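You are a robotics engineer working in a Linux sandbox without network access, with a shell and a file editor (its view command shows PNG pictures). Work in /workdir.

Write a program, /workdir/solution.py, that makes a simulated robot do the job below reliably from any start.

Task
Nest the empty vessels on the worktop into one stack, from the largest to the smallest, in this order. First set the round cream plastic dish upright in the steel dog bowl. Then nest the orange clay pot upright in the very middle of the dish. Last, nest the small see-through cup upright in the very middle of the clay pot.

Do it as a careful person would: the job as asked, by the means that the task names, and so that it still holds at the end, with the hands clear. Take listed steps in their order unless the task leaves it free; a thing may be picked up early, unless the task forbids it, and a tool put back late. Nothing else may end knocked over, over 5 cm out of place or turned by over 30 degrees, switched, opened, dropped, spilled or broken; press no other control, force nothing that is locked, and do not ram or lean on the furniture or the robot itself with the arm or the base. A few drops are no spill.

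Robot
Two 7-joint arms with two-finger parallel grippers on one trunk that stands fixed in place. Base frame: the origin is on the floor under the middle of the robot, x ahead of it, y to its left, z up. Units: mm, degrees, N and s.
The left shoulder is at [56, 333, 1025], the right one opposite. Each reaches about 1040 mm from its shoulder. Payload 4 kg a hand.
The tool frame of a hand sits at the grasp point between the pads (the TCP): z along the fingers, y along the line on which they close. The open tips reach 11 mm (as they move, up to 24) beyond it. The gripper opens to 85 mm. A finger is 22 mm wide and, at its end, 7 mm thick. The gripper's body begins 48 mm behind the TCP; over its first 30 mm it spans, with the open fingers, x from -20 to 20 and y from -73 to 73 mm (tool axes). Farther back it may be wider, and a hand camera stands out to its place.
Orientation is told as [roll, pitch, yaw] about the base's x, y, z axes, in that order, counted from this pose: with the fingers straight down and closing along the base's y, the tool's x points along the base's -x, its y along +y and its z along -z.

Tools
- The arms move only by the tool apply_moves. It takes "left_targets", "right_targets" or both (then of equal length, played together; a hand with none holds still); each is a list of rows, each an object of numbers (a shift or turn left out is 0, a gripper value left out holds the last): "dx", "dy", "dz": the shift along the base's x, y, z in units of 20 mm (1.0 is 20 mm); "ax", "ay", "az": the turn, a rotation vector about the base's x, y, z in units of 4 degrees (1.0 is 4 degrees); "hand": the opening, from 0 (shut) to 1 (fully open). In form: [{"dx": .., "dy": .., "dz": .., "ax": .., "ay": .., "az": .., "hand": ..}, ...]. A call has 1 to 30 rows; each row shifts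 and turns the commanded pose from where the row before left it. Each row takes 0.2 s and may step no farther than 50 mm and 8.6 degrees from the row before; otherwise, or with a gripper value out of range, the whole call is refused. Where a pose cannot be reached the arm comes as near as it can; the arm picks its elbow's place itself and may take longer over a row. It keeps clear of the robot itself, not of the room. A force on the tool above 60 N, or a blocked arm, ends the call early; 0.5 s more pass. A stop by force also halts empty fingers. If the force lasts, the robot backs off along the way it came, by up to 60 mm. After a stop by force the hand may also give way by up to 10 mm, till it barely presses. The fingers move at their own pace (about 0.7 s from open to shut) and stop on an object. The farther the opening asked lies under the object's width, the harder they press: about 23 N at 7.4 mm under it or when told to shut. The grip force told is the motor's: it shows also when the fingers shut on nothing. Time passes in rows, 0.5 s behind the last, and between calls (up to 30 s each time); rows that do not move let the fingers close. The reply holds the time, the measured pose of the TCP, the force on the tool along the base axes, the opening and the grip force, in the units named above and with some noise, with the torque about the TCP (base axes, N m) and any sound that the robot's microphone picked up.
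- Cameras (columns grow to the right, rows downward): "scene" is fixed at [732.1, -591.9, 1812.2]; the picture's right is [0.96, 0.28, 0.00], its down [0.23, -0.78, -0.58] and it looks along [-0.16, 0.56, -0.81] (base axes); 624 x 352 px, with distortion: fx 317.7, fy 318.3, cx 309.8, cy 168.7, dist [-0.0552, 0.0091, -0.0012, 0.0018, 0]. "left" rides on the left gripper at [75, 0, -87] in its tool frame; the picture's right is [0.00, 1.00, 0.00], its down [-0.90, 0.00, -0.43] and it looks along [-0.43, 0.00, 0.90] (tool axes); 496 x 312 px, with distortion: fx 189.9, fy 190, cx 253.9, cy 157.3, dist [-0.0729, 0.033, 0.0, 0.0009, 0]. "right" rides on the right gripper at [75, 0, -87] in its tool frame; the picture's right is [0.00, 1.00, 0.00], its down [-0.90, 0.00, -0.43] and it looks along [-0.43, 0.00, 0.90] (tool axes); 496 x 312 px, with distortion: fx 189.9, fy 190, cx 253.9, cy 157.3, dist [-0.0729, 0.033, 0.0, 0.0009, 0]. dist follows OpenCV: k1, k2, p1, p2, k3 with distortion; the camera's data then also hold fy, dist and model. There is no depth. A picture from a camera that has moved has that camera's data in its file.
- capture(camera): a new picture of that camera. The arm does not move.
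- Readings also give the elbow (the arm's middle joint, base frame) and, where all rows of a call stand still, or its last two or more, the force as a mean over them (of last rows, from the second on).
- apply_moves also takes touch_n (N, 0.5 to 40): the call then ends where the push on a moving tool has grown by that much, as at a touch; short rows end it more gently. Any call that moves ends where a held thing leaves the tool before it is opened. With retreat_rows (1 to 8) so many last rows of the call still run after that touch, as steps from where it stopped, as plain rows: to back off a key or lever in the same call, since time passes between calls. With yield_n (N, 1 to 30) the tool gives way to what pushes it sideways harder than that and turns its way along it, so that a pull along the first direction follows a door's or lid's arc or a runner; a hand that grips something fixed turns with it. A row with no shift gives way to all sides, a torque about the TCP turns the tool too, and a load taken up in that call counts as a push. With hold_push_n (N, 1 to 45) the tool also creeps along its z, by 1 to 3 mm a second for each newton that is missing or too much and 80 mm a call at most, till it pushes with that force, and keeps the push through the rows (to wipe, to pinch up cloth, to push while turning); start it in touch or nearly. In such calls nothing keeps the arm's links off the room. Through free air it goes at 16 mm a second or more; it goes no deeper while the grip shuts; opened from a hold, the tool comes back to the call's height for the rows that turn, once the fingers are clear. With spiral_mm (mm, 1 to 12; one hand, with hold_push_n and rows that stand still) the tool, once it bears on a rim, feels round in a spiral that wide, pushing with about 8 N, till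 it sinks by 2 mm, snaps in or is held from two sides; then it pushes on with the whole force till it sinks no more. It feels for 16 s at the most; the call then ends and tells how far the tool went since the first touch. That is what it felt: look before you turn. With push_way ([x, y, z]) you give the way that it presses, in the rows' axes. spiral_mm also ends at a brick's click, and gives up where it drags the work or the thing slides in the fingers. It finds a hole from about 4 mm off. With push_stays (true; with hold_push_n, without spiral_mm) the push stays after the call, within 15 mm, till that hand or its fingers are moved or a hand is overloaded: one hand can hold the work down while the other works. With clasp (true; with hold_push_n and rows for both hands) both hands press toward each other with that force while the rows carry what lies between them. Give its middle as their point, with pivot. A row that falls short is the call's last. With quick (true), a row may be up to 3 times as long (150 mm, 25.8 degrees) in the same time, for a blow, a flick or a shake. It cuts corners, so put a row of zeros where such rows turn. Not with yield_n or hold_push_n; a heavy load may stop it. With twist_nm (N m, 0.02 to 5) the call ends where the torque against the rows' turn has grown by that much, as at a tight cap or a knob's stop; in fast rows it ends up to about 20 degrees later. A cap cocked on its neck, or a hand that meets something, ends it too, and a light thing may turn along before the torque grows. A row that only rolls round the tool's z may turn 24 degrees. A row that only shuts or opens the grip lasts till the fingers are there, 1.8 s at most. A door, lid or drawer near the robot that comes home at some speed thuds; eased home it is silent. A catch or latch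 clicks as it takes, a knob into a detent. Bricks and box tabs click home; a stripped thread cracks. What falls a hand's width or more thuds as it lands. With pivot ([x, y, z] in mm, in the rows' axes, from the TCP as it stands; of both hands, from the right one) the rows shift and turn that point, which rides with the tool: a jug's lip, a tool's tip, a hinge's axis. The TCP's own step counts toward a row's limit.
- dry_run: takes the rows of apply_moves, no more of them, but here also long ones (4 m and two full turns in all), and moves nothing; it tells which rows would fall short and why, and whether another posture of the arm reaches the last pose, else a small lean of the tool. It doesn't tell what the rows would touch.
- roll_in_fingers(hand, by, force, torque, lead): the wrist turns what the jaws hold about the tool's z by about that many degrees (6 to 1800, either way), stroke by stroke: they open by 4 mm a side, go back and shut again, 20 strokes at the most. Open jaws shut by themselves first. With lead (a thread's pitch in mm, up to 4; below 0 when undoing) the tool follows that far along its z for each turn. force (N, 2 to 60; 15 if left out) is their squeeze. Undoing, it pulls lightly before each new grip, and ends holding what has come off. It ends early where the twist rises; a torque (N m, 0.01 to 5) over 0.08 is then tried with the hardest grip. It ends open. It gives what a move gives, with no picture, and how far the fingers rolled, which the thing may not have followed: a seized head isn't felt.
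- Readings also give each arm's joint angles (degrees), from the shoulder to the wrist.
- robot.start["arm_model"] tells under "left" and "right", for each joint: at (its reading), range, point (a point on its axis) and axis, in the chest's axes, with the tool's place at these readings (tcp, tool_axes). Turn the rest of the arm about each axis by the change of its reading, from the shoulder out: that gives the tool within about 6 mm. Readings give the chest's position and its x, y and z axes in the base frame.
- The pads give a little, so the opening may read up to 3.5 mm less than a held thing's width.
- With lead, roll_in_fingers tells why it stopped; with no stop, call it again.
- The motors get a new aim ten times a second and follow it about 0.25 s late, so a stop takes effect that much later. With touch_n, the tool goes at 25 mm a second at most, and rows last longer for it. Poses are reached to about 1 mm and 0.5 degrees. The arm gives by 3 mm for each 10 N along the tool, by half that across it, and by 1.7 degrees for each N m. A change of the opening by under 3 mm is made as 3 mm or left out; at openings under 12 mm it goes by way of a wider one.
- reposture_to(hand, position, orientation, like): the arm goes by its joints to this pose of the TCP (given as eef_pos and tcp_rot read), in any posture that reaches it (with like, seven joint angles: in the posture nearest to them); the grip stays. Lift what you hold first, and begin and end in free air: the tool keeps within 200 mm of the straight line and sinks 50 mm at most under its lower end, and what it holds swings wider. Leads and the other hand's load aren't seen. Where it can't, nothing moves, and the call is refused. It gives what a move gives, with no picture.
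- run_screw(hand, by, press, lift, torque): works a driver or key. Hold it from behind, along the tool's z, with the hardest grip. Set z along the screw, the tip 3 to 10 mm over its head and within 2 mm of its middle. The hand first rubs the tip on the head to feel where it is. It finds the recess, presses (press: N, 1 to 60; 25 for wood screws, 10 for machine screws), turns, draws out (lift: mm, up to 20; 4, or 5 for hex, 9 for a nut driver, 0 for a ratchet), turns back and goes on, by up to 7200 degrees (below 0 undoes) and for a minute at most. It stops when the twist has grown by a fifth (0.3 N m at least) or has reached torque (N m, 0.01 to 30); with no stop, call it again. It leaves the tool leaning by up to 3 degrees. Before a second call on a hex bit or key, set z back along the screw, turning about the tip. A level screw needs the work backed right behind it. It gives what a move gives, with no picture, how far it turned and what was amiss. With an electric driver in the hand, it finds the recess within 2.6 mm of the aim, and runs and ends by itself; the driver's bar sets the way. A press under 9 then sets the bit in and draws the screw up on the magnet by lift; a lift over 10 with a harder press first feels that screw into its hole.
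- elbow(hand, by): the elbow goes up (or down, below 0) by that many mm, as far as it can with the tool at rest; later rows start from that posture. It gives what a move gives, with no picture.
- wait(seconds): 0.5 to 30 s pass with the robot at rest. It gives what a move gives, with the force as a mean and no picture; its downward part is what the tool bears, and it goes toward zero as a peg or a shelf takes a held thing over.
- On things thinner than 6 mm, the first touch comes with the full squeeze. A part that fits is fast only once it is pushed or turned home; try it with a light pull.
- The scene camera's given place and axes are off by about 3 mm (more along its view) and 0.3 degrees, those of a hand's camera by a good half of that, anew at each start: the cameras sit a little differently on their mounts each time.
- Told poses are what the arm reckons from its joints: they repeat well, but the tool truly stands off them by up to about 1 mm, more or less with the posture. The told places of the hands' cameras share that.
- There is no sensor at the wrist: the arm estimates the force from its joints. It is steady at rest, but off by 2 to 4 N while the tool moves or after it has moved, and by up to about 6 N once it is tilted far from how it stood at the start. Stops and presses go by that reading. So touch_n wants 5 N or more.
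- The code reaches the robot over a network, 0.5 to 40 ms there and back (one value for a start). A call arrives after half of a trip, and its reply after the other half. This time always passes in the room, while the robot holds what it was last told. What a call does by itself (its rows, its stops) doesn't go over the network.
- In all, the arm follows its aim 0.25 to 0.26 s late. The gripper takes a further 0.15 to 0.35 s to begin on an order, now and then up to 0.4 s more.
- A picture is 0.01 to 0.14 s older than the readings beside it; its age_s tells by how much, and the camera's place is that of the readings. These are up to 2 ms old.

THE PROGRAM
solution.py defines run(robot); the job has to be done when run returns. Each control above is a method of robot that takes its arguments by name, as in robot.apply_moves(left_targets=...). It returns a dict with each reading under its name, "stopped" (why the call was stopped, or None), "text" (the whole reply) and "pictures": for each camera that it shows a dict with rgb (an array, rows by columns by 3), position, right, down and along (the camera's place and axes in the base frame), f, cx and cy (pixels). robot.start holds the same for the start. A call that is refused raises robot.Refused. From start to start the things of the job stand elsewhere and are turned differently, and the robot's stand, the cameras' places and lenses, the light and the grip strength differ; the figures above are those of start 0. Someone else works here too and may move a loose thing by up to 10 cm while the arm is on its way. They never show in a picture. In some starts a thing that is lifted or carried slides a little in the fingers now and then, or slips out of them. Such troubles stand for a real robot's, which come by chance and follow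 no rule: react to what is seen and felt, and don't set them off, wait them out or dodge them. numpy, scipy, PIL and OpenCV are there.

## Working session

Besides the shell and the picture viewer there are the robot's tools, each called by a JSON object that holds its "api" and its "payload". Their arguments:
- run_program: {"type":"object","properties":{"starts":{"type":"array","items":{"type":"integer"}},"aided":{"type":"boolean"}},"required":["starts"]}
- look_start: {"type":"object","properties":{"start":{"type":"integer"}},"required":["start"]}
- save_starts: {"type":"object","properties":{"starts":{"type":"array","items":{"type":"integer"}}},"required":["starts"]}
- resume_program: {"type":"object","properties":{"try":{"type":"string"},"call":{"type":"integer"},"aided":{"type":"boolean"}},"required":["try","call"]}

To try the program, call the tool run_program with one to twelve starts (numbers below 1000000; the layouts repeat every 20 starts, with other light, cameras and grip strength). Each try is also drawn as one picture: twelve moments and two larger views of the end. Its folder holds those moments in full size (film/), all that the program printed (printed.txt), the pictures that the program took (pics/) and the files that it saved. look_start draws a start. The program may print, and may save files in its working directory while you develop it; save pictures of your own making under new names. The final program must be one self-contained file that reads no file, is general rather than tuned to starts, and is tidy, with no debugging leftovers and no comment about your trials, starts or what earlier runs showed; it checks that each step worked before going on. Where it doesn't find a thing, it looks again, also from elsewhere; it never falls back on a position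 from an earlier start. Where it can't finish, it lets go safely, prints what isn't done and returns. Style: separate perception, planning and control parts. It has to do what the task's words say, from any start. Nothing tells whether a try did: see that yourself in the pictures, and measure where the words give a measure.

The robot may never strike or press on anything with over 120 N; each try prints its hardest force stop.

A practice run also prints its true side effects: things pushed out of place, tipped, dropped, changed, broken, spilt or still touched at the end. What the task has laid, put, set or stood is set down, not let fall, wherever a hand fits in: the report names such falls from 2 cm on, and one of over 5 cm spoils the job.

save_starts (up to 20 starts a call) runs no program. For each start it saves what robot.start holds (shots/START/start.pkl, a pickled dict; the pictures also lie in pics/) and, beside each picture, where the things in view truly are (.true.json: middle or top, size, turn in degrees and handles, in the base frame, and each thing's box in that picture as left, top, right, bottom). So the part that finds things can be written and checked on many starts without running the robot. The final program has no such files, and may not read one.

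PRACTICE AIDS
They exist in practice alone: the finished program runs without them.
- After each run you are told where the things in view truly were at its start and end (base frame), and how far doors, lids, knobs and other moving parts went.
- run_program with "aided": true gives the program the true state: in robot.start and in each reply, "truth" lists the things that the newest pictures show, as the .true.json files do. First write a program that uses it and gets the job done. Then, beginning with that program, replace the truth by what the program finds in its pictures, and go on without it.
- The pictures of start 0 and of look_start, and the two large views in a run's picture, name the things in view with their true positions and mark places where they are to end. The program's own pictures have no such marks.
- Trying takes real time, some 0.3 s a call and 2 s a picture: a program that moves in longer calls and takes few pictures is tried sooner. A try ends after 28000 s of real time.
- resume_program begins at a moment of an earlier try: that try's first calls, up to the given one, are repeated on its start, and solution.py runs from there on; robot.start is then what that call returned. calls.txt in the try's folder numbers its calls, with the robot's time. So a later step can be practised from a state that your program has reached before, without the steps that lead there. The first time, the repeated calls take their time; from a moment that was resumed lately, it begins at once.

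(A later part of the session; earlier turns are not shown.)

{"api": "run_program", "payload": {"starts": [1,2,3,4,5,6,7,8], "aided": true}}

```text
start 1: the program ran to its end; ended at 141 s after 123 calls; force stops 0; side effects: none; picture: runs/010_start1/film.png
truly, at the start (base frame, mm): soaking dish middle [695.0, 225.0, 934.0], turned -90.0 degrees; dog bowl middle [415.0, -250.0, 937.0], turned -57.0 degrees; clay pot middle [353.0, 55.0, 950.0], turned 37.0 degrees; dosing cup middle [661.0, -206.0, 939.0], turned -176.0 degrees; iron plug middle [574.0, 251.0, 925.0], turned -140.0 degrees; iron cord middle [657.0, 276.0, 991.0]; soap drawer middle [382.0, 207.0, 790.0], slid to 0.0 (shut 0.0, open 190.0); washer temperature key middle [303.0, 76.0, 790.0], slid to -0.0 (shut 0.0, open 2.0); washer programme dial middle [305.0, -156.0, 809.0], turned to 0.0 degrees (shut 0.0, open 315.0); washer spin key middle [303.0, 41.0, 790.0], slid to -0.0 (shut 0.0, open 2.0); washer extra rinse key middle [303.0, -2.0, 790.0], slid to -0.0 (shut 0.0, open 2.0); washer start key middle [304.0, -246.0, 796.0], slid to -0.0 (shut 0.0, open 2.0); washer delay key middle [303.0, -50.0, 790.0], slid to -0.0 (shut 0.0, open 2.0)
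truly, at the end (base frame, mm): soaking dish middle [416.0, -250.0, 938.0], turned -92.0 degrees; dog bowl middle [415.0, -250.0, 937.0], turned -57.0 degrees; clay pot middle [417.0, -250.0, 958.0], turned 34.0 degrees; dosing cup middle [417.0, -250.0, 951.0], turned -176.0 degrees; iron cord middle [657.0, 276.0, 991.0]; iron plug middle [574.0, 251.0, 925.0], turned -140.0 degrees; black iron heat dial middle [759.0, 353.0, 1030.0], turned to 0.0 degrees (shut 0.0, open 240.0); bleach cap middle [818.0, 262.0, 1178.0], turned -66.0 degrees; soap drawer middle [382.0, 207.0, 790.0], slid to 0.0 (shut 0.0, open 190.0)
truly, parts that move: soap drawer slides from 0 (shut) to 190 (open) mm: 0 at the start, 0 to 0 on the way, 0 at the end; washer temperature key slides from 0 (shut) to 2 (open) mm: -0 at the start, -0 to -0 on the way, -0 at the end; washer programme dial turns from 0 (shut) to 315 (open) degrees: 0 at the start, 0 to 0 on the way, 0 at the end; washer spin key slides from 0 (shut) to 2 (open) mm: -0 at the start, -0 to -0 on the way, -0 at the end; washer extra rinse key slides from 0 (shut) to 2 (open) mm: -0 at the start, -0 to -0 on the way, -0 at the end; washer start key slides from 0 (shut) to 2 (open) mm: -0 at the start, -0 to -0 on the way, -0 at the end; washer delay key slides from 0 (shut) to 2 (open) mm: -0 at the start, -0 to -0 on the way, -0 at the end; black iron heat dial turns from 0 (shut) to 240 (open) degrees: 0 at the start, 0 to 0 on the way, 0 at the end
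, 6, 96, -2, 69, 81]  
  t104.5 appl r [455.3, -252.5, 1095.0] F [-0.5, 0.3, -1.7] w 18.0 J [15, 12, 6, 84, -1, 84, 81]  
  t105.5 appl r [456.9, -252.3, 1140.3] F [-0.2, 0.1, -1.3] w 18.0 J [15, 12, 5, 75, -1, 92, 80]  
planned 0.032910838999999914
transfer cup right turn 0.0 lean 0 cost 0.00 [ 0.  0. 66.]
  t110.9 repo r [480.9, -243.3, 1140.0] F [0.5, 1.6, -0.7] w 18.0 J [12, 16, 1, 70, 0, 94, -11]  
  t112.1 appl r [480.9, -243.2, 1140.0] F [0.4, 1.4, -0.8] w 12.9 J [12, 16, 1, 70, 0, 94, -11]  
  t114.0 appl r [660.4, -206.3, 1065.1] F [-0.4, 0.5, 0.3] w 12.9 J [12, 47, 2, 32, -2, 101, -11]  
  t115.0 appl r [661.6, -206.1, 1021.5] F [0.9, 1.0, 0.8] w 12.9 J [12, 45, 2, 43, -1, 92, -11]  
  t117.5 appl r [660.8, -205.8, 974.9] F [0.1, -0.5, 1.5] w 12.9 J [12, 46, 2, 51, -1, 84, -11]  
  t119.0 appl r [660.8, -205.4, 974.8] F [-0.1, -0.6, 1.2] w 38.4 J [12, 46, 2, 51, -1, 84, -11]  
      * dosing cup [660, -206, 940] tilt 2 yaw -176.0 [910.0, 970.0]
  t120.2 appl r [661.2, -206.7, 990.2] F [-0.6, 0.4, -0.9] w 38.4 J [12, 45, 2, 49, -1, 86, -11]  
      * dosing cup [661, -207, 955] tilt 2 yaw -176.0 [925.0, 985.0]
  t123.6 appl r [522.0, -230.9, 1077.1] F [1.8, 1.7, -1.2] w 38.4 J [12, 22, 1, 73, 0, 85, -12]  
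      * dosing cup [522, -231, 1042] tilt 2 yaw -176.0 [1012.0, 1072.0]
  t125.5 appl r [417.1, -250.0, 1077.2] F [1.1, 1.9, -0.4] w 38.4 J [12, 8, 0, 92, 0, 80, -12]  
      * dosing cup [417, -250, 1042] tilt 2 yaw -176.0 [1011.0, 1072.0]
  t126.4 appl r [417.4, -250.0, 1077.1] F [1.1, 2.0, -0.4] w 38.4 J [12, 8, 0, 92, 0, 80, -12]  
  t130.0 appl r [416.9, -250.1, 1001.3] F [0.9, 0.6, 0.7] w 38.4 J [12, 11, 0, 103, 0, 66, -12]  
      * dosing cup [416, -250, 966] tilt 2 yaw -176.0 [935.0, 996.0]
  t132.6 appl r [418.1, -249.9, 983.0] F [-0.2, 0.2, -0.3] w 34.5 J [12, 12, 0, 105, 0, 63, -12]  
      * dosing cup [418, -250, 951] tilt 0 yaw -176.0 [922.0, 980.0]
  t134.2 appl r [417.9, -249.7, 983.2] F [0.5, 0.6, -0.5] w 13.2 J [12, 12, 0, 105, 0, 63, -12]  
  t135.6 appl r [418.2, -249.8, 1073.7] F [0.8, 0.9, -1.6] w 13.2 J [12, 8, 0, 93, 0, 80, -12]  
  t136.7 appl r [419.3, -249.4, 1140.4] F [0.3, 1.0, -0.5] w 13.2 J [12, 7, 0, 81, 0, 92, -12]  
  t140.8 repo r [219.5, -630.2, 1170.4] F [0.8, 1.3, -1.3] w 13.2 J [-56, -2, 6, 87, 0, 88, 0]  
END dog bowl [415.0, -250.0, 937.0] 0 [910.0, 965.0]
END dish [416.0, -250.0, 938.0] 0 [914.0, 963.0]
END clay pot [417.0, -250.0, 958.0] 0 [918.0, 999.0]
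END cup [417.0, -250.0, 951.0] 0 [922.0, 980.0]

start 2: the program ran to its end; ended at 140 s after 135 calls; force stops 0; side effects: none; picture: runs/010_start2/film.png
truly, at the start (base frame, mm): soaking dish middle [795.0, 275.0, 934.0], turned -90.0 degrees; dog bowl middle [497.0, -232.0, 937.0], turned -100.0 degrees; clay pot middle [506.0, 159.0, 950.0], turned 168.0 degrees; dosing cup middle [700.0, 54.0, 939.0], turned 87.0 degrees; washer programme dial middle [405.0, -106.0, 809.0], turned to 0.0 degrees (shut 0.0, open 315.0); washer delay key middle [403.0, 0.0, 790.0], slid to -0.0 (shut 0.0, open 2.0); washer start key middle [404.0, -196.0, 796.0], slid to -0.0 (shut 0.0, open 2.0); washer extra rinse key middle [403.0, 48.0, 790.0], slid to -0.0 (shut 0.0, open 2.0); washer spin key middle [403.0, 91.0, 790.0], slid to -0.0 (shut 0.0, open 2.0); washer temperature key middle [403.0, 126.0, 790.0], slid to -0.0 (shut 0.0, open 2.0)
truly, at the end (base frame, mm): soaking dish middle [497.0, -233.0, 938.0], turned -95.0 degrees; dog bowl middle [496.0, -232.0, 937.0], turned -100.0 degrees; clay pot middle [497.0, -233.0, 958.0], turned 172.0 degrees; dosing cup middle [497.0, -233.0, 951.0], turned 96.0 degrees; iron plug middle [674.0, 301.0, 925.0], turned -140.0 degrees; iron cord middle [757.0, 326.0, 991.0]
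truly, parts that move: washer programme dial turns from 0 (shut) to 315 (open) degrees: 0 at the start, 0 to 0 on the way, 0 at the end; washer delay key slides from 0 (shut) to 2 (open) mm: -0 at the start, -0 to -0 on the way, -0 at the end; washer start key slides from 0 (shut) to 2 (open) mm: -0 at the start, -0 to -0 on the way, -0 at the end; washer extra rinse key slides from 0 (shut) to 2 (open) mm: -0 at the start, -0 to -0 on the way, -0 at the end; washer spin key slides from 0 (shut) to 2 (open) mm: -0 at the start, -0 to -0 on the way, -0 at the end; washer temperature key slides from 0 (shut) to 2 (open) mm: -0 at the start, -0 to -0 on the way, -0 at the end; black iron heat dial turns from 0 (shut) to 240 (open) degrees: 0 at the start, 0 to 0 on the way, 0 at the end; soap drawer slides from 0 (shut) to 190 (open) mm: 0 at the start, 0 to 0 on the way, 0 at the end
07.1 appl r [456.5, -226.0, 1139.4] F [-0.4, 0.5, -1.2] w 17.9 J [15, 13, 1, 74, 0, 92, 64]  
planned 0.03511350499999999
transfer cup right turn 0.0 lean 18 cost 0.81 [-6. -4. 64.]
  t110.8 repo r [510.2, -59.2, 1140.3] F [-0.1, 1.7, -1.8] w 17.9 J [31, 16, 2, 73, -2, 73, 7]  
  t112.2 appl r [510.3, -59.3, 1140.2] F [-0.3, 1.6, -1.6] w 12.7 J [31, 16, 2, 73, -2, 73, 7]  
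  t114.3 appl r [670.9, 33.3, 1059.6] F [-0.8, 1.1, 1.1] w 12.7 J [30, 46, 2, 37, -3, 79, 7]  
  t115.3 appl r [683.8, 40.9, 1017.4] F [-1.5, 0.3, 1.5] w 12.7 J [30, 48, 1, 40, -4, 74, 7]  
  t117.7 appl r [693.5, 50.0, 973.4] F [-0.2, -0.9, -0.8] w 12.7 J [31, 52, 2, 42, -3, 69, 7]  
  t119.2 appl r [693.3, 50.0, 974.5] F [-0.4, -0.3, 0.0] w 38.5 J [31, 52, 2, 42, -3, 69, 7]  
      * dosing cup [697, 51, 939] tilt 1 yaw 95.0 [910.0, 969.0]
  t120.2 appl r [694.1, 49.9, 988.0] F [0.2, 0.2, -2.9] w 38.5 J [31, 52, 2, 39, -3, 71, 7]  
      * dosing cup [698, 50, 953] tilt 1 yaw 95.0 [923.0, 982.0]
  t123.8 appl r [570.7, -122.7, 1077.4] F [0.6, 0.9, -2.0] w 38.5 J [19, 20, -1, 78, -5, 64, 18]  
      * dosing cup [575, -122, 1042] tilt 1 yaw 95.0 [1012.0, 1071.0]
  t125.9 appl r [493.3, -233.5, 1077.3] F [1.9, 1.7, -1.9] w 38.5 J [7, 7, 1, 96, -10, 62, 33]  
      * dosing cup [497, -233, 1042] tilt 1 yaw 95.0 [1012.0, 1072.0]
  t126.7 appl r [493.5, -233.2, 1077.2] F [2.0, 1.6, -1.9] w 38.5 J [7, 7, 1, 96, -10, 62, 33]  
  t130.3 appl r [493.7, -233.3, 1001.5] F [1.4, 1.3, -1.3] w 38.5 J [7, 11, 0, 106, -12, 48, 36]  
      * dosing cup [498, -233, 966] tilt 1 yaw 95.0 [936.0, 996.0]
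  t132.4 appl r [493.2, -233.3, 987.0] F [-1.4, 2.1, 0.4] w 38.5 J [6, 12, 0, 108, -12, 45, 37] stopped in row 7 (right hand): the force on the tool changed by as much as was asked; the commanded pose now lies on the row's line, as far along as the tool got 
      * dosing cup [497, -233, 951] tilt 0 yaw 95.0 [922.0, 981.0]
  t134.0 appl r [493.1, -233.3, 987.0] F [-1.5, 2.4, -0.3] w 12.5 J [6, 12, 0, 108, -12, 45, 37]  
  t135.1 appl r [470.5, -250.0, 1072.5] F [0.2, 2.2, -0.6] w 12.5 J [5, 4, 1, 100, -11, 61, 36]  
  t136.3 appl r [470.2, -248.8, 1140.4] F [0.1, 0.1, -1.8] w 12.5 J [5, 3, 1, 89, -10, 73, 34]  
  t140.1 repo r [219.4, -630.4, 1169.8] F [2.0, 0.6, -0.4] w 12.5 J [-54, -3, 8, 87, 0, 87, 0]  
END dog bowl [496.0, -232.0, 937.0] 0 [910.0, 965.0]
END dish [497.0, -233.0, 938.0] 0 [914.0, 963.0]
END clay pot [497.0, -233.0, 958.0] 0 [918.0, 999.0]
END cup [497.0, -233.0, 951.0] 0 [922.0, 980.0]

start 3: the program ran to its end; ended at 128 s after 121 calls; force stops 0; side effects: none; picture: runs/010_start3/film.png
truly, at the start (base frame, mm): soaking dish middle [795.0, 275.0, 934.0], turned -90.0 degrees; dog bowl middle [511.0, -113.0, 937.0], turned -109.0 degrees; clay pot middle [467.0, 216.0, 950.0], turned -61.0 degrees; dosing cup middle [773.0, 19.0, 939.0], turned 114.0 degrees; washer programme dial middle [405.0, -106.0, 809.0], turned to 0.0 degrees (shut 0.0, open 315.0); washer start key middle [404.0, -196.0, 796.0], slid to -0.0 (shut 0.0, open 2.0); washer delay key middle [403.0, 0.0, 790.0], slid to -0.0 (shut 0.0, open 2.0); washer extra rinse key middle [403.0, 48.0, 790.0], slid to -0.0 (shut 0.0, open 2.0); washer spin key middle [403.0, 91.0, 790.0], slid to -0.0 (shut 0.0, open 2.0)
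truly, at the end (base frame, mm): soaking dish middle [511.0, -114.0, 938.0], turned -101.0 degrees; dog bowl middle [510.0, -113.0, 937.0], turned -109.0 degrees; clay pot middle [511.0, -115.0, 958.0], turned -69.0 degrees; dosing cup middle [512.0, -114.0, 951.0], turned 122.0 degrees; iron plug middle [674.0, 301.0, 925.0], turned -140.0 degrees; iron cord middle [757.0, 326.0, 991.0]
truly, parts that move: washer programme dial turns from 0 (shut) to 315 (open) degrees: 0 at the start, 0 to 0 on the way, 0 at the end; washer start key slides from 0 (shut) to 2 (open) mm: -0 at the start, -0 to -0 on the way, -0 at the end; washer delay key slides from 0 (shut) to 2 (open) mm: -0 at the start, -0 to -0 on the way, -0 at the end; washer extra rinse key slides from 0 (shut) to 2 (open) mm: -0 at the start, -0 to -0 on the way, -0 at the end; washer spin key slides from 0 (shut) to 2 (open) mm: -0 at the start, -0 to -0 on the way, -0 at the end; black iron heat dial turns from 0 (shut) to 240 (open) degrees: 0 at the start, 0 to 0 on the way, 0 at the end; soap drawer slides from 0 (shut) to 190 (open) mm: 0 at the start, 0 to 0 on the way, 0 at the end; washer temperature key slides from 0 (shut) to 2 (open) mm: -0 at the start, -0 to -0 on the way, -0 at the end
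.9 appl l [487.5, -81.9, 1094.0] F [-0.5, -0.5, 0.4] w 18.0 J [43, 43, -4, 34, 3, 103, -87]  
  t95.7 appl l [370.7, 30.9, 1141.2] F [-0.1, -0.5, 0.5] w 18.0 J [41, 16, -5, 70, 2, 93, -88]  
planned 0.032602978999999976
transfer cup left turn 0.0 lean 18 cost 0.81 [-7.  3. 64.]
  t101.0 repo l [541.4, 120.0, 1139.9] F [0.6, -1.1, 0.3] w 18.0 J [23, 16, -1, 74, 0, 73, 0]  
  t102.1 appl l [541.4, 120.0, 1139.9] F [0.6, -1.2, 0.3] w 12.8 J [23, 16, -1, 74, 0, 73, 0]  
  t104.3 appl l [740.7, 33.7, 1060.3] F [-0.4, 0.4, 1.3] w 12.8 J [23, 56, 0, 18, -1, 89, 1]  
  t105.3 appl l [753.6, 27.5, 1016.5] F [0.5, 0.5, 1.3] w 12.8 J [23, 57, 0, 23, -1, 82, 1]  
  t107.7 appl l [767.3, 22.2, 973.8] F [-0.6, -0.5, 0.8] w 12.8 J [24, 59, 1, 26, 0, 77, 1]  
  t109.2 appl l [766.9, 21.9, 976.3] F [-0.1, -0.2, 2.2] w 38.8 J [24, 59, 1, 26, 0, 77, 1]  
      * dosing cup [769, 19, 940] tilt 1 yaw 120.0 [909.0, 970.0]
  t110.2 appl l [766.0, 21.7, 986.0] F [0.5, 0.1, -0.6] w 38.4 J [24, 60, 0, 22, -1, 80, 1]  
      * dosing cup [768, 19, 949] tilt 1 yaw 120.0 [919.0, 980.0]
  t113.4 appl l [605.4, -61.1, 1080.2] F [1.0, -0.9, 0.3] w 38.4 J [38, 39, 2, 47, 3, 77, -13]  
      * dosing cup [607, -64, 1043] tilt 1 yaw 120.0 [1013.0, 1074.0]
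  t115.3 appl l [508.4, -111.4, 1076.8] F [0.2, 0.3, 0.2] w 38.4 J [49, 33, 2, 59, 6, 72, -24]  
      * dosing cup [510, -115, 1040] tilt 1 yaw 120.0 [1010.0, 1070.0]
  t116.1 appl l [509.5, -109.6, 1076.9] F [-0.4, -0.1, 0.3] w 38.4 J [49, 33, 2, 59, 6, 72, -24]  
      * dosing cup [511, -113, 1040] tilt 1 yaw 120.0 [1010.0, 1070.0]
  t119.8 appl l [509.6, -111.0, 1002.5] F [0.8, -1.2, 0.4] w 38.4 J [49, 34, 2, 70, 7, 60, -26]  
      * dosing cup [511, -114, 966] tilt 1 yaw 120.0 [935.0, 996.0]
  t121.6 appl l [510.2, -111.5, 988.0] F [0.3, -0.8, 5.5] w 38.8 J [49, 35, 2, 72, 7, 57, -26]  
      * dosing cup [512, -115, 951] tilt 1 yaw 120.0 [921.0, 981.0]
  t123.2 appl l [509.5, -110.7, 984.8] F [1.2, -0.9, 1.2] w 13.2 J [49, 35, 2, 72, 7, 57, -26]  
  t124.3 appl l [484.4, -99.6, 1070.3] F [0.6, -0.8, -0.5] w 13.2 J [50, 29, 2, 66, 7, 68, -26]  
  t125.7 appl l [427.7, -33.9, 1140.0] F [0.8, -1.1, 0.1] w 13.2 J [50, 16, 1, 73, 7, 74, -26]  
  t128.4 repo l [386.4, 284.5, 1230.1] F [0.2, -1.4, 1.0] w 13.2 J [16, -2, 7, 76, 0, 99, 0]  
END dog bowl [510.0, -113.0, 937.0] 0 [910.0, 965.0]
END dish [511.0, -114.0, 938.0] 0 [914.0, 963.0]
END clay pot [511.0, -115.0, 958.0] 0 [918.0, 999.0]
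END cup [512.0, -114.0, 951.0] 0 [922.0, 980.0]

start 4: the program ran to its end; ended at 140 s after 124 calls; force stops 0; side effects: none; picture: runs/010_start4/film.png
truly, at the start (base frame, mm): soaking dish middle [695.0, 275.0, 934.0], turned -90.0 degrees; dog bowl middle [506.0, -251.0, 937.0], turned -60.0 degrees; clay pot middle [558.0, 134.0, 950.0], turned 98.0 degrees; dosing cup middle [680.0, 55.0, 939.0], turned 1.0 degrees; washer programme dial middle [305.0, -106.0, 809.0], turned to 0.0 degrees (shut 0.0, open 315.0); washer start key middle [304.0, -196.0, 796.0], slid to -0.0 (shut 0.0, open 2.0); iron plug middle [574.0, 301.0, 925.0], turned -140.0 degrees; washer delay key middle [303.0, 0.0, 790.0], slid to -0.0 (shut 0.0, open 2.0); washer extra rinse key middle [303.0, 48.0, 790.0], slid to -0.0 (shut 0.0, open 2.0); iron cord middle [657.0, 326.0, 991.0]; washer temperature key middle [303.0, 126.0, 790.0], slid to -0.0 (shut 0.0, open 2.0); washer spin key middle [303.0, 91.0, 790.0], slid to -0.0 (shut 0.0, open 2.0); soap drawer middle [382.0, 257.0, 790.0], slid to 0.0 (shut 0.0, open 190.0)
truly, at the end (base frame, mm): soaking dish middle [507.0, -251.0, 938.0], turned -100.0 degrees; dog bowl middle [506.0, -251.0, 937.0], turned -60.0 degrees; clay pot middle [507.0, -253.0, 958.0], turned 99.0 degrees; dosing cup middle [507.0, -253.0, 951.0], turned -7.0 degrees; iron plug middle [574.0, 301.0, 925.0], turned -140.0 degrees; iron cord middle [657.0, 326.0, 991.0]; bleach cap middle [818.0, 312.0, 1178.0], turned -66.0 degrees; black iron heat dial middle [759.0, 403.0, 1030.0], turned to 0.0 degrees (shut 0.0, open 240.0); soap drawer middle [382.0, 257.0, 790.0], slid to 0.0 (shut 0.0, open 190.0)
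truly, parts that move: washer programme dial turns from 0 (shut) to 315 (open) degrees: 0 at the start, 0 to 0 on the way, 0 at the end; washer start key slides from 0 (shut) to 2 (open) mm: -0 at the start, -0 to -0 on the way, -0 at the end; washer delay key slides from 0 (shut) to 2 (open) mm: -0 at the start, -0 to -0 on the way, -0 at the end; washer extra rinse key slides from 0 (shut) to 2 (open) mm: -0 at the start, -0 to -0 on the way, -0 at the end; washer temperature key slides from 0 (shut) to 2 (open) mm: -0 at the start, -0 to -0 on the way, -0 at the end; washer spin key slides from 0 (shut) to 2 (open) mm: -0 at the start, -0 to -0 on the way, -0 at the end; soap drawer slides from 0 (shut) to 190 (open) mm: 0 at the start, 0 to 0 on the way, 0 at the end; black iron heat dial turns from 0 (shut) to 240 (open) degrees: 0 at the start, 0 to 0 on the way, 0 at the end
.3, -298.9, 1139.4] F [-0.6, 1.4, 0.2] w 18.2 J [3, 9, 2, 81, -4, 79, 17]  
planned 0.029944801999999715
transfer cup right turn 0.0 lean 18 cost 0.81 [-5. -5. 64.]
  t110.4 repo r [501.8, -54.3, 1139.6] F [-1.7, -0.1, 0.3] w 18.2 J [27, 16, -1, 73, -6, 74, 20]  
  t111.8 appl r [501.8, -54.4, 1139.6] F [-1.6, 0.0, 0.3] w 13.3 J [27, 16, -1, 73, -6, 74, 20]  
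  t113.7 appl r [657.1, 28.8, 1060.0] F [-1.8, 0.6, 1.4] w 13.3 J [28, 44, -1, 41, -6, 78, 20]  
  t114.7 appl r [665.6, 39.4, 1016.4] F [-2.1, 1.0, 0.7] w 13.3 J [28, 46, -1, 44, -5, 72, 20]  
  t117.0 appl r [674.9, 49.1, 975.0] F [-1.7, 0.4, 1.5] w 13.3 J [29, 49, -1, 46, -5, 68, 20]  
  t119.1 appl r [674.7, 49.1, 975.5] F [-1.3, 0.2, 1.9] w 38.8 J [29, 49, -1, 46, -5, 67, 20]  
      * dosing cup [674, 53, 940] tilt 1 yaw -6.0 [910.0, 970.0]
  t120.1 appl r [675.5, 50.1, 988.3] F [-2.0, 0.9, 0.0] w 38.8 J [29, 49, -1, 44, -5, 70, 20]  
      * dosing cup [675, 54, 953] tilt 1 yaw -6.0 [923.0, 983.0]
  t123.8 appl r [583.0, -121.0, 1077.7] F [-2.0, 2.6, 1.1] w 38.8 J [15, 23, -2, 74, -9, 67, 34]  
      * dosing cup [582, -117, 1042] tilt 1 yaw -7.0 [1012.0, 1072.0]
  t126.2 appl r [507.5, -257.6, 1076.7] F [-2.0, 0.6, 0.1] w 38.8 J [0, 10, 0, 92, -15, 66, 53]  
      * dosing cup [507, -254, 1042] tilt 1 yaw -7.0 [1011.0, 1072.0]
  t127.0 appl r [507.4, -256.9, 1076.7] F [-1.7, 0.2, 0.2] w 38.8 J [0, 10, 0, 92, -15, 66, 53]  
  t130.6 appl r [506.6, -257.4, 1001.3] F [-2.5, 0.6, 0.0] w 38.8 J [0, 14, -1, 102, -17, 53, 57]  
      * dosing cup [506, -253, 966] tilt 1 yaw -7.0 [936.0, 996.0]
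  t132.7 appl r [507.8, -257.3, 987.7] F [-0.9, 0.7, 2.0] w 38.8 J [-1, 15, -1, 104, -17, 50, 58] stopped in row 7 (right hand): the force on the tool changed by as much as was asked; the commanded pose now lies on the row's line, as far along as the tool got 
      * dosing cup [507, -253, 952] tilt 1 yaw -7.0 [922.0, 982.0]
  t134.3 appl r [507.6, -257.4, 987.8] F [-1.0, 0.9, 1.0] w 13.3 J [-1, 15, -1, 104, -17, 50, 57]  
  t135.4 appl r [489.2, -278.3, 1072.9] F [-1.6, 0.4, 0.6] w 13.3 J [-3, 8, 0, 96, -15, 65, 56]  
  t136.6 appl r [488.7, -277.3, 1140.1] F [-2.2, 0.7, -0.9] w 13.3 J [-3, 7, 0, 85, -14, 77, 53]  
  t140.0 repo r [219.3, -630.2, 1169.9] F [0.2, 1.7, 0.4] w 13.3 J [-59, -2, 3, 87, 0, 88, 0]  
END dog bowl [506.0, -251.0, 937.0] 0 [910.0, 965.0]
END dish [507.0, -251.0, 938.0] 0 [914.0, 963.0]
END clay pot [507.0, -253.0, 958.0] 0 [918.0, 999.0]
END cup [507.0, -253.0, 951.0] 0 [922.0, 980.0]

start 5: the program ran to its end; ended at 129 s after 121 calls; force stops 0; side effects: none; picture: runs/010_start5/film.png
truly, at the start (base frame, mm): soaking dish middle [795.0, 225.0, 934.0], turned -90.0 degrees; dog bowl middle [646.0, -315.0, 937.0], turned 144.0 degrees; clay pot middle [616.0, 19.0, 950.0], turned 13.0 degrees; dosing cup middle [670.0, -94.0, 939.0], turned 152.0 degrees; washer programme dial middle [405.0, -156.0, 809.0], turned to 0.0 degrees (shut 0.0, open 315.0); washer start key middle [404.0, -246.0, 796.0], slid to -0.0 (shut 0.0, open 2.0); washer delay key middle [403.0, -50.0, 790.0], slid to -0.0 (shut 0.0, open 2.0); washer extra rinse key middle [403.0, -2.0, 790.0], slid to -0.0 (shut 0.0, open 2.0); washer temperature key middle [403.0, 76.0, 790.0], slid to -0.0 (shut 0.0, open 2.0); washer spin key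 middle [403.0, 41.0, 790.0], slid to -0.0 (shut 0.0, open 2.0)
truly, at the end (base frame, mm): soaking dish middle [648.0, -314.0, 938.0], turned -67.0 degrees; dog bowl middle [646.0, -315.0, 937.0], turned 144.0 degrees; clay pot middle [647.0, -314.0, 958.0], turned 8.0 degrees; dosing cup middle [647.0, -314.0, 951.0], turned 150.0 degrees; iron plug middle [674.0, 251.0, 925.0], turned -140.0 degrees; iron cord middle [757.0, 276.0, 991.0]
truly, parts that move: washer programme dial turns from 0 (shut) to 315 (open) degrees: 0 at the start, 0 to 0 on the way, 0 at the end; washer start key slides from 0 (shut) to 2 (open) mm: -0 at the start, -0 to -0 on the way, -0 at the end; washer delay key slides from 0 (shut) to 2 (open) mm: -0 at the start, -0 to -0 on the way, -0 at the end; washer extra rinse key slides from 0 (shut) to 2 (open) mm: -0 at the start, -0 to -0 on the way, -0 at the end; washer temperature key slides from 0 (shut) to 2 (open) mm: -0 at the start, -0 to -0 on the way, -0 at the end; washer spin key slides from 0 (shut) to 2 (open) mm: -0 at the start, -0 to -0 on the way, -0 at the end; soap drawer slides from 0 (shut) to 190 (open) mm: 0 at the start, 0 to 0 on the way, 0 at the end; washer spur switch turns from -10 (shut) to 10 (open) degrees: 10 at the start, 10 to 10 on the way, 10 at the end
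1.7, -288.3, 1096.2] F [0.5, -1.2, -0.6] w 18.0 J [0, 26, -2, 65, -5, 79, 29]  
  t98.5 appl r [544.8, -289.1, 1140.3] F [0.8, 0.2, 0.8] w 18.0 J [0, 16, -2, 72, -5, 82, 28]  
planned 0.03637332000000004
transfer cup right turn 0.0 lean 6 cost 0.09 [-2. -1. 65.]
  t100.6 repo r [491.0, -163.1, 1139.8] F [0.2, -0.5, 2.0] w 18.0 J [20, 16, -2, 70, 0, 88, 3]  
  t101.9 appl r [490.8, -163.2, 1139.8] F [-1.2, -1.1, 1.9] w 12.8 J [20, 16, -2, 70, 0, 88, 3]  
  t103.9 appl r [659.6, -98.8, 1065.9] F [-0.9, -0.4, 0.5] w 12.8 J [21, 46, -1, 34, 0, 94, 3]  
  t104.8 appl r [663.5, -96.6, 1020.3] F [-1.0, 0.0, 1.0] w 12.8 J [21, 45, -1, 44, 1, 85, 2]  
  t107.1 appl r [667.7, -95.2, 973.9] F [-0.7, 2.2, 1.3] w 12.8 J [20, 47, -1, 49, 0, 78, 3]  
  t108.7 appl r [667.7, -95.1, 974.2] F [0.1, 1.3, 2.6] w 38.3 J [20, 47, -1, 49, 0, 78, 3]  
      * dosing cup [669, -95, 940] tilt 2 yaw 150.0 [909.0, 970.0]
  t109.8 appl r [668.3, -95.2, 989.8] F [-1.3, 2.3, 0.8] w 38.3 J [21, 46, -1, 47, 1, 81, 3]  
      * dosing cup [669, -95, 955] tilt 1 yaw 150.0 [925.0, 985.0]
  t112.7 appl r [656.7, -204.1, 1076.9] F [0.7, 2.0, -0.6] w 38.3 J [11, 39, -2, 45, 0, 90, 12]  
      * dosing cup [658, -204, 1042] tilt 1 yaw 150.0 [1012.0, 1073.0]
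  t114.8 appl r [647.0, -314.5, 1076.5] F [0.1, 0.0, 0.1] w 38.3 J [-1, 35, -2, 52, -1, 87, 23]  
      * dosing cup [647, -315, 1042] tilt 1 yaw 150.0 [1012.0, 1072.0]
  t115.6 appl r [646.8, -313.1, 1076.3] F [-0.1, 0.1, -0.3] w 38.3 J [0, 35, -2, 52, -1, 87, 23]  
      * dosing cup [647, -313, 1042] tilt 1 yaw 150.0 [1012.0, 1072.0]
  t119.1 appl r [646.7, -313.8, 1000.4] F [-0.3, -1.0, 0.1] w 38.3 J [0, 36, 0, 64, -2, 74, 24]  
      * dosing cup [648, -314, 966] tilt 1 yaw 150.0 [935.0, 996.0]
  t120.8 appl r [645.5, -314.3, 985.5] F [0.2, -0.1, 4.9] w 38.9 J [0, 36, 0, 67, -2, 71, 24]  
      * dosing cup [647, -314, 951] tilt 0 yaw 150.0 [922.0, 980.0]
  t122.8 appl r [645.6, -314.7, 983.2] F [-1.1, 1.5, -0.8] w 12.8 J [0, 36, 0, 67, -2, 71, 24]  
  t124.0 appl r [636.8, -317.5, 1073.2] F [-0.1, 1.5, 0.0] w 12.8 J [0, 34, 0, 55, -2, 86, 24]  
  t125.6 appl r [519.7, -318.2, 1139.3] F [-1.6, 0.0, 1.6] w 12.8 J [-1, 16, -1, 71, -2, 88, 24]  
  t129.1 repo r [219.5, -630.3, 1170.4] F [1.0, 0.7, -0.4] w 12.8 J [-62, -2, 0, 86, 0, 88, 1]  
END dog bowl [646.0, -315.0, 937.0] 0 [910.0, 965.0]
END dish [648.0, -314.0, 938.0] 0 [914.0, 963.0]
END clay pot [647.0, -314.0, 958.0] 0 [918.0, 999.0]
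END cup [647.0, -314.0, 951.0] 0 [922.0, 980.0]

start 6: the program ran to its end; ended at 142 s after 123 calls; force stops 0; side effects: none; picture: runs/010_start6/film.png
truly, at the start (base frame, mm): soaking dish middle [745.0, 275.0, 934.0], turned -90.0 degrees; dog bowl middle [533.0, -252.0, 937.0], turned 8.0 degrees; clay pot middle [629.0, 75.0, 950.0], turned -168.0 degrees; dosing cup middle [707.0, -136.0, 939.0], turned -164.0 degrees; washer programme dial middle [355.0, -106.0, 809.0], turned to 0.0 degrees (shut 0.0, open 315.0); washer start key middle [354.0, -196.0, 796.0], slid to -0.0 (shut 0.0, open 2.0); washer delay key middle [353.0, 0.0, 790.0], slid to -0.0 (shut 0.0, open 2.0); washer temperature key middle [353.0, 126.0, 790.0], slid to -0.0 (shut 0.0, open 2.0); iron plug middle [624.0, 301.0, 925.0], turned -140.0 degrees; washer spin key middle [353.0, 91.0, 790.0], slid to -0.0 (shut 0.0, open 2.0); washer extra rinse key middle [353.0, 48.0, 790.0], slid to -0.0 (shut 0.0, open 2.0); soap drawer middle [432.0, 257.0, 790.0], slid to 0.0 (shut 0.0, open 190.0)
truly, at the end (base frame, mm): soaking dish middle [533.0, -253.0, 938.0], turned -69.0 degrees; dog bowl middle [533.0, -252.0, 937.0], turned 8.0 degrees; clay pot middle [534.0, -252.0, 958.0], turned -167.0 degrees; dosing cup middle [533.0, -252.0, 951.0], turned -162.0 degrees; iron plug middle [624.0, 301.0, 925.0], turned -140.0 degrees; iron cord middle [707.0, 326.0, 991.0]; soap drawer middle [432.0, 257.0, 790.0], slid to 0.0 (shut 0.0, open 190.0)
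truly, parts that move: washer programme dial turns from 0 (shut) to 315 (open) degrees: 0 at the start, 0 to 0 on the way, 0 at the end; washer start key slides from 0 (shut) to 2 (open) mm: -0 at the start, -0 to -0 on the way, -0 at the end; washer delay key slides from 0 (shut) to 2 (open) mm: -0 at the start, -0 to -0 on the way, -0 at the end; washer temperature key slides from 0 (shut) to 2 (open) mm: -0 at the start, -0 to -0 on the way, -0 at the end; washer spin key slides from 0 (shut) to 2 (open) mm: -0 at the start, -0 to -0 on the way, -0 at the end; washer extra rinse key slides from 0 (shut) to 2 (open) mm: -0 at the start, -0 to -0 on the way, -0 at the end; soap drawer slides from 0 (shut) to 190 (open) mm: 0 at the start, 0 to 0 on the way, 0 at the end; washer spur switch turns from -10 (shut) to 10 (open) degrees: 10 at the start, 10 to 10 on the way, 10 at the end
 11, 2, 87, -1, 70, 2]  
  t110.9 appl r [515.8, -293.5, 1139.6] F [-0.7, -1.2, 1.5] w 17.6 J [6, 11, 2, 79, -1, 79, 2]  
planned 0.021406019999999693
transfer cup right turn 0.0 lean 12 cost 0.36 [-5.  0. 65.]
  t112.8 repo r [530.5, -188.6, 1139.5] F [-2.2, -1.5, 1.1] w 17.6 J [19, 16, -1, 72, 4, 81, -19]  
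  t114.1 appl r [530.4, -188.8, 1139.7] F [-2.6, -1.1, 0.9] w 12.5 J [19, 16, -1, 72, 4, 81, -19]  
  t115.9 appl r [683.8, -136.0, 1064.1] F [0.0, 0.5, 1.1] w 12.5 J [19, 42, 0, 43, 4, 84, -19]  
  t116.8 appl r [692.3, -136.7, 1017.2] F [-2.3, 0.6, 1.5] w 12.5 J [18, 43, 0, 50, 4, 76, -19]  
  t119.2 appl r [702.0, -135.9, 975.9] F [-2.5, -0.4, 0.4] w 12.5 J [19, 45, 0, 52, 4, 71, -20]  
  t120.7 appl r [701.9, -135.9, 976.1] F [-2.5, -0.4, 0.5] w 38.7 J [19, 45, 0, 53, 4, 71, -20]  
  t121.7 appl r [702.3, -135.6, 988.4] F [0.1, 1.0, 0.0] w 38.7 J [19, 45, 0, 51, 4, 73, -19]  
      * dosing cup [706, -137, 952] tilt 1 yaw -162.0 [922.0, 982.0]
  t124.6 appl r [616.5, -194.1, 1079.3] F [-0.5, -0.6, 0.2] w 38.7 J [15, 28, 0, 65, 4, 75, -16]  
      * dosing cup [621, -195, 1043] tilt 1 yaw -162.0 [1013.0, 1072.0]
  t126.6 appl r [530.4, -250.1, 1077.8] F [-2.6, -0.3, 0.5] w 38.7 J [11, 14, 0, 85, 3, 69, -12]  
      * dosing cup [534, -251, 1041] tilt 1 yaw -162.0 [1011.0, 1071.0]
  t127.3 appl r [530.6, -251.3, 1077.8] F [-1.1, -0.1, -1.5] w 38.7 J [11, 14, 0, 85, 3, 69, -11]  
  t130.9 appl r [530.6, -251.3, 1003.4] F [0.2, -0.8, -0.1] w 38.7 J [11, 17, 0, 95, 3, 56, -12]  
      * dosing cup [535, -252, 967] tilt 1 yaw -162.0 [937.0, 997.0]
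  t133.2 appl r [529.6, -251.2, 987.5] F [0.4, -0.5, 1.4] w 33.9 J [11, 18, 0, 98, 3, 53, -12] stopped in row 7 (right hand): the force on the tool changed by as much as was asked; the commanded pose now lies on the row's line, as far along as the tool got 
      * dosing cup [534, -252, 951] tilt 0 yaw -162.0 [922.0, 980.0]
  t135.1 appl r [529.7, -251.1, 987.4] F [0.4, -0.2, 1.1] w 12.5 J [11, 18, 0, 98, 3, 53, -12]  
  t136.4 appl r [511.1, -250.5, 1075.6] F [-0.3, -1.7, 1.1] w 12.5 J [11, 12, 0, 89, 3, 68, -12]  
  t137.6 appl r [511.1, -251.5, 1139.8] F [-1.2, -1.4, -0.1] w 12.5 J [11, 11, 0, 78, 3, 79, -12]  
  t141.6 repo r [219.4, -630.7, 1170.0] F [0.5, -1.1, 0.3] w 12.5 J [-59, -2, 3, 86, 0, 88, 0]  
END dog bowl [533.0, -252.0, 937.0] 0 [910.0, 965.0]
END dish [533.0, -253.0, 938.0] 0 [914.0, 963.0]
END clay pot [534.0, -252.0, 958.0] 0 [918.0, 999.0]
END cup [533.0, -252.0, 951.0] 0 [922.0, 980.0]

start 7: the program ran to its end; ended at 169 s after 166 calls; force stops 0; side effects: none; picture: runs/010_start7/film.png
truly, at the start (base frame, mm): soaking dish middle [795.0, 225.0, 934.0], turned -90.0 degrees; dog bowl middle [646.0, -231.0, 937.0], turned -11.0 degrees; clay pot middle [694.0, 68.0, 950.0], turned -80.0 degrees; dosing cup middle [773.0, -45.0, 939.0], turned -34.0 degrees; washer programme dial middle [405.0, -156.0, 809.0], turned to 0.0 degrees (shut 0.0, open 315.0); washer start key middle [404.0, -246.0, 796.0], slid to -0.0 (shut 0.0, open 2.0); washer delay key middle [403.0, -50.0, 790.0], slid to -0.0 (shut 0.0, open 2.0); washer temperature key middle [403.0, 76.0, 790.0], slid to -0.0 (shut 0.0, open 2.0); washer extra rinse key middle [403.0, -2.0, 790.0], slid to -0.0 (shut 0.0, open 2.0)
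truly, at the end (base frame, mm): soaking dish middle [647.0, -231.0, 938.0], turned -73.0 degrees; dog bowl middle [646.0, -231.0, 937.0], turned -11.0 degrees; clay pot middle [648.0, -230.0, 958.0], turned -80.0 degrees; dosing cup middle [648.0, -230.0, 951.0], turned -39.0 degrees; iron plug middle [674.0, 251.0, 925.0], turned -140.0 degrees; iron cord middle [757.0, 276.0, 991.0]
truly, parts that move: washer programme dial turns from 0 (shut) to 315 (open) degrees: 0 at the start, 0 to 0 on the way, 0 at the end; washer start key slides from 0 (shut) to 2 (open) mm: -0 at the start, -0 to -0 on the way, -0 at the end; washer delay key slides from 0 (shut) to 2 (open) mm: -0 at the start, -0 to -0 on the way, -0 at the end; washer temperature key slides from 0 (shut) to 2 (open) mm: -0 at the start, -0 to -0 on the way, -0 at the end; washer extra rinse key slides from 0 (shut) to 2 (open) mm: -0 at the start, -0 to -0 on the way, -0 at the end; soap drawer slides from 0 (shut) to 190 (open) mm: 0 at the start, 0 to 0 on the way, 0 at the end; washer spin key slides from 0 (shut) to 2 (open) mm: -0 at the start, -0 to -0 on the way, -0 at the end; black iron heat dial turns from 0 (shut) to 240 (open) degrees: 0 at the start, 0 to 0 on the way, 0 at the end
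-230, 958] tilt 0 yaw -80.0 [918.0, 999.0]
  t136.9 appl r [602.8, -225.2, 1097.1] F [1.7, 1.5, 0.3] w 18.7 J [5, 27, -1, 63, -8, 82, 48]  
  t138.1 appl r [526.4, -233.5, 1140.7] F [0.8, -0.4, -1.3] w 18.7 J [4, 16, -2, 72, -8, 84, 48]  
planned 0.03448488999999988
transfer cup right turn 0.0 lean 18 cost 0.81 [-7. -3. 64.]
  t141.1 repo r [548.0, -135.4, 1140.0] F [1.7, 0.6, 0.7] w 18.7 J [21, 16, 0, 73, -1, 73, 3]  
  t142.2 appl r [547.3, -134.7, 1139.7] F [0.7, 1.6, -0.2] w 12.9 J [21, 16, 0, 73, -1, 73, 4]  
  t144.3 appl r [741.6, -59.4, 1059.5] F [-0.2, -1.0, -0.6] w 12.9 J [22, 52, 1, 25, -2, 85, 3]  
  t145.2 appl r [753.1, -53.0, 1016.8] F [-0.5, 0.7, -0.2] w 12.9 J [22, 54, 1, 30, -2, 79, 3]  
  t147.6 appl r [766.8, -48.3, 975.1] F [0.6, -0.9, 0.8] w 12.9 J [22, 56, 1, 32, -2, 74, 3]  
  t149.1 appl r [766.8, -48.3, 975.1] F [0.7, -0.8, 1.0] w 37.7 J [22, 56, 1, 32, -2, 74, 3]  
      * dosing cup [770, -46, 940] tilt 1 yaw -39.0 [909.0, 970.0]
  t150.0 appl r [766.6, -48.5, 988.4] F [-0.5, 1.0, 0.0] w 37.7 J [22, 56, 1, 29, -2, 76, 3]  
      * dosing cup [770, -46, 953] tilt 1 yaw -39.0 [923.0, 983.0]
  t152.9 appl r [694.2, -156.0, 1077.7] F [0.9, -1.9, -2.1] w 37.7 J [13, 36, -1, 53, -3, 73, 10]  
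      * dosing cup [698, -154, 1042] tilt 1 yaw -39.0 [1012.0, 1072.0]
  t154.6 appl r [645.2, -232.3, 1077.1] F [3.3, 1.6, -0.1] w 37.7 J [5, 26, -2, 69, -5, 67, 18]  
      * dosing cup [648, -230, 1042] tilt 1 yaw -39.0 [1011.0, 1072.0]
  t155.3 appl r [645.4, -232.1, 1077.0] F [3.2, 1.6, -0.1] w 37.7 J [5, 27, -2, 69, -5, 67, 18]  
  t158.9 appl r [645.0, -232.3, 1000.9] F [-0.5, -0.4, -0.5] w 37.7 J [5, 29, -2, 80, -5, 54, 19]  
      * dosing cup [648, -230, 965] tilt 1 yaw -39.0 [935.0, 995.0]
  t160.6 appl r [645.6, -232.1, 987.1] F [-1.2, 1.3, 1.3] w 38.1 J [5, 29, -3, 81, -5, 52, 20]  
      * dosing cup [649, -230, 951] tilt 1 yaw -39.0 [921.0, 981.0]
  t162.5 appl r [645.5, -232.2, 984.4] F [-0.1, 0.1, 1.9] w 12.9 J [5, 30, -3, 81, -5, 52, 20]  
  t163.8 appl r [619.5, -244.0, 1070.4] F [0.3, 1.0, -0.7] w 12.9 J [4, 23, -3, 76, -5, 64, 19]  
  t164.9 appl r [575.8, -247.5, 1139.5] F [0.0, -0.1, -2.0] w 12.9 J [4, 16, -3, 73, -5, 74, 18]  
  t168.6 repo r [219.6, -630.1, 1170.1] F [0.5, 0.6, -1.0] w 12.9 J [-52, -2, 10, 87, 0, 88, 0]  
END dog bowl [646.0, -231.0, 937.0] 0 [910.0, 965.0]
END dish [647.0, -231.0, 938.0] 0 [914.0, 963.0]
END clay pot [648.0, -230.0, 958.0] 0 [918.0, 999.0]
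END cup [648.0, -230.0, 951.0] 0 [922.0, 980.0]

start 8: the program ran to its end; ended at 173 s after 167 calls; force stops 0; side effects: none; picture: runs/010_start8/film.png
truly, at the start (base frame, mm): soaking dish middle [745.0, 225.0, 934.0], turned -90.0 degrees; dog bowl middle [483.0, -213.0, 937.0], turned 9.0 degrees; clay pot middle [589.0, 47.0, 950.0], turned -180.0 degrees; dosing cup middle [722.0, 23.0, 939.0], turned -149.0 degrees; iron plug middle [624.0, 251.0, 925.0], turned -140.0 degrees; iron cord middle [707.0, 276.0, 991.0]; washer programme dial middle [355.0, -156.0, 809.0], turned to 0.0 degrees (shut 0.0, open 315.0); soap drawer middle [432.0, 207.0, 790.0], slid to 0.0 (shut 0.0, open 190.0); washer start key middle [354.0, -246.0, 796.0], slid to -0.0 (shut 0.0, open 2.0); washer delay key middle [353.0, -50.0, 790.0], slid to -0.0 (shut 0.0, open 2.0); washer extra rinse key middle [353.0, -2.0, 790.0], slid to -0.0 (shut 0.0, open 2.0); washer temperature key middle [353.0, 76.0, 790.0], slid to -0.0 (shut 0.0, open 2.0); washer spin key middle [353.0, 41.0, 790.0], slid to -0.0 (shut 0.0, open 2.0)
truly, at the end (base frame, mm): soaking dish middle [484.0, -214.0, 938.0], turned -95.0 degrees; dog bowl middle [483.0, -213.0, 937.0], turned 9.0 degrees; clay pot middle [484.0, -215.0, 958.0], turned 175.0 degrees; dosing cup middle [484.0, -215.0, 951.0], turned -152.0 degrees; iron plug middle [624.0, 251.0, 925.0], turned -140.0 degrees; iron cord middle [707.0, 276.0, 991.0]
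truly, parts that move: washer programme dial turns from 0 (shut) to 315 (open) degrees: 0 at the start, 0 to 0 on the way, 0 at the end; soap drawer slides from 0 (shut) to 190 (open) mm: 0 at the start, 0 to 0 on the way, 0 at the end; washer start key slides from 0 (shut) to 2 (open) mm: -0 at the start, -0 to -0 on the way, -0 at the end; washer delay key slides from 0 (shut) to 2 (open) mm: -0 at the start, -0 to -0 on the way, -0 at the end; washer extra rinse key slides from 0 (shut) to 2 (open) mm: -0 at the start, -0 to -0 on the way, -0 at the end; washer temperature key slides from 0 (shut) to 2 (open) mm: -0 at the start, -0 to -0 on the way, -0 at the end; washer spin key slides from 0 (shut) to 2 (open) mm: -0 at the start, -0 to -0 on the way, -0 at the end; washer spur switch turns from -10 (shut) to 10 (open) degrees: 10 at the start, 10 to 10 on the way, 10 at the end
 w 12.9 J [20, 49, 0, 50, -2, 57, 4]  
      * dosing cup [768, 64, 939] tilt 0 yaw -137.0 [910.0, 968.0]
  t140.4 appl l [730.8, 80.5, 1052.4] F [0.5, -1.9, -0.4] w 12.9 J [20, 41, 0, 50, -1, 65, 4]  
  t142.3 appl l [579.1, 135.7, 1140.6] F [-0.3, -1.0, -0.5] w 12.9 J [19, 16, -2, 75, -1, 65, 4]  
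planned 0.05504335499999957
transfer cup left turn -15.0 lean 18 cost 0.81 [-7.  3. 64.]
  t143.5 repo l [552.0, 144.9, 1140.4] F [0.8, -1.1, 0.3] w 12.9 J [18, 16, -2, 73, -1, 73, 4]  
  t144.5 appl l [552.1, 144.8, 1140.3] F [0.8, -1.1, 0.4] w 12.9 J [18, 16, -2, 73, -1, 73, 4]  
  t146.6 appl l [735.1, 78.6, 1059.6] F [0.2, -1.7, -0.1] w 12.9 J [20, 49, 0, 32, -1, 82, 4]  
  t147.5 appl l [749.2, 72.4, 1016.9] F [0.3, -1.5, 0.3] w 12.9 J [20, 51, 0, 36, -1, 75, 4]  
  t149.9 appl l [761.4, 67.0, 974.4] F [-0.3, -1.2, -0.8] w 12.9 J [20, 54, -1, 38, -1, 71, 4]  
  t151.4 appl l [761.4, 67.0, 974.6] F [-0.3, -1.2, -1.0] w 37.7 J [20, 54, -1, 38, -1, 71, 4]  
  t152.3 appl l [761.1, 66.8, 988.3] F [0.0, -0.9, -0.1] w 37.7 J [20, 54, 0, 34, -1, 74, 4]  
      * dosing cup [766, 64, 953] tilt 1 yaw -137.0 [923.0, 983.0]
  t156.1 appl l [579.3, -112.7, 1078.7] F [0.0, -1.2, 1.3] w 38.1 J [41, 41, -1, 43, 3, 78, -8]  
      * dosing cup [584, -116, 1043] tilt 1 yaw -146.0 [1013.0, 1073.0]
  t158.4 appl l [480.5, -210.2, 1076.8] F [1.5, -0.1, 0.0] w 38.1 J [54, 42, -1, 43, 6, 78, -15]  
      * dosing cup [485, -214, 1042] tilt 1 yaw -152.0 [1012.0, 1071.0]
  t159.2 appl l [480.8, -210.0, 1076.8] F [1.4, 0.0, 0.0] w 38.1 J [54, 42, -1, 43, 6, 78, -15]  
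  t162.8 appl l [481.6, -209.6, 1001.8] F [1.4, -1.1, 0.4] w 38.1 J [53, 42, -2, 56, 6, 65, -17]  
      * dosing cup [486, -214, 966] tilt 1 yaw -152.0 [937.0, 996.0]
  t164.7 appl l [480.8, -209.8, 986.8] F [-0.7, -1.3, 3.1] w 38.1 J [53, 42, -2, 58, 6, 62, -17]  
      * dosing cup [485, -214, 951] tilt 0 yaw -152.0 [922.0, 981.0]
  t166.6 appl l [480.6, -209.3, 983.4] F [1.1, -1.5, 0.7] w 13.3 J [53, 42, -2, 59, 6, 62, -17]  
  t167.8 appl l [458.4, -191.3, 1069.0] F [0.6, -1.5, 1.4] w 13.3 J [54, 36, -2, 54, 6, 72, -17]  
  t169.7 appl l [382.6, -82.2, 1140.1] F [1.6, -2.1, 0.0] w 13.3 J [52, 16, -3, 73, 6, 74, -17]  
  t172.5 repo l [386.5, 284.5, 1230.4] F [-0.3, -1.3, 1.0] w 13.3 J [16, -2, 8, 75, 0, 99, 0]  
END dog bowl [483.0, -213.0, 937.0] 0 [910.0, 965.0]
END dish [484.0, -214.0, 938.0] 0 [914.0, 963.0]
END clay pot [484.0, -215.0, 958.0] 0 [918.0, 999.0]
END cup [484.0, -215.0, 951.0] 0 [922.0, 980.0]
```

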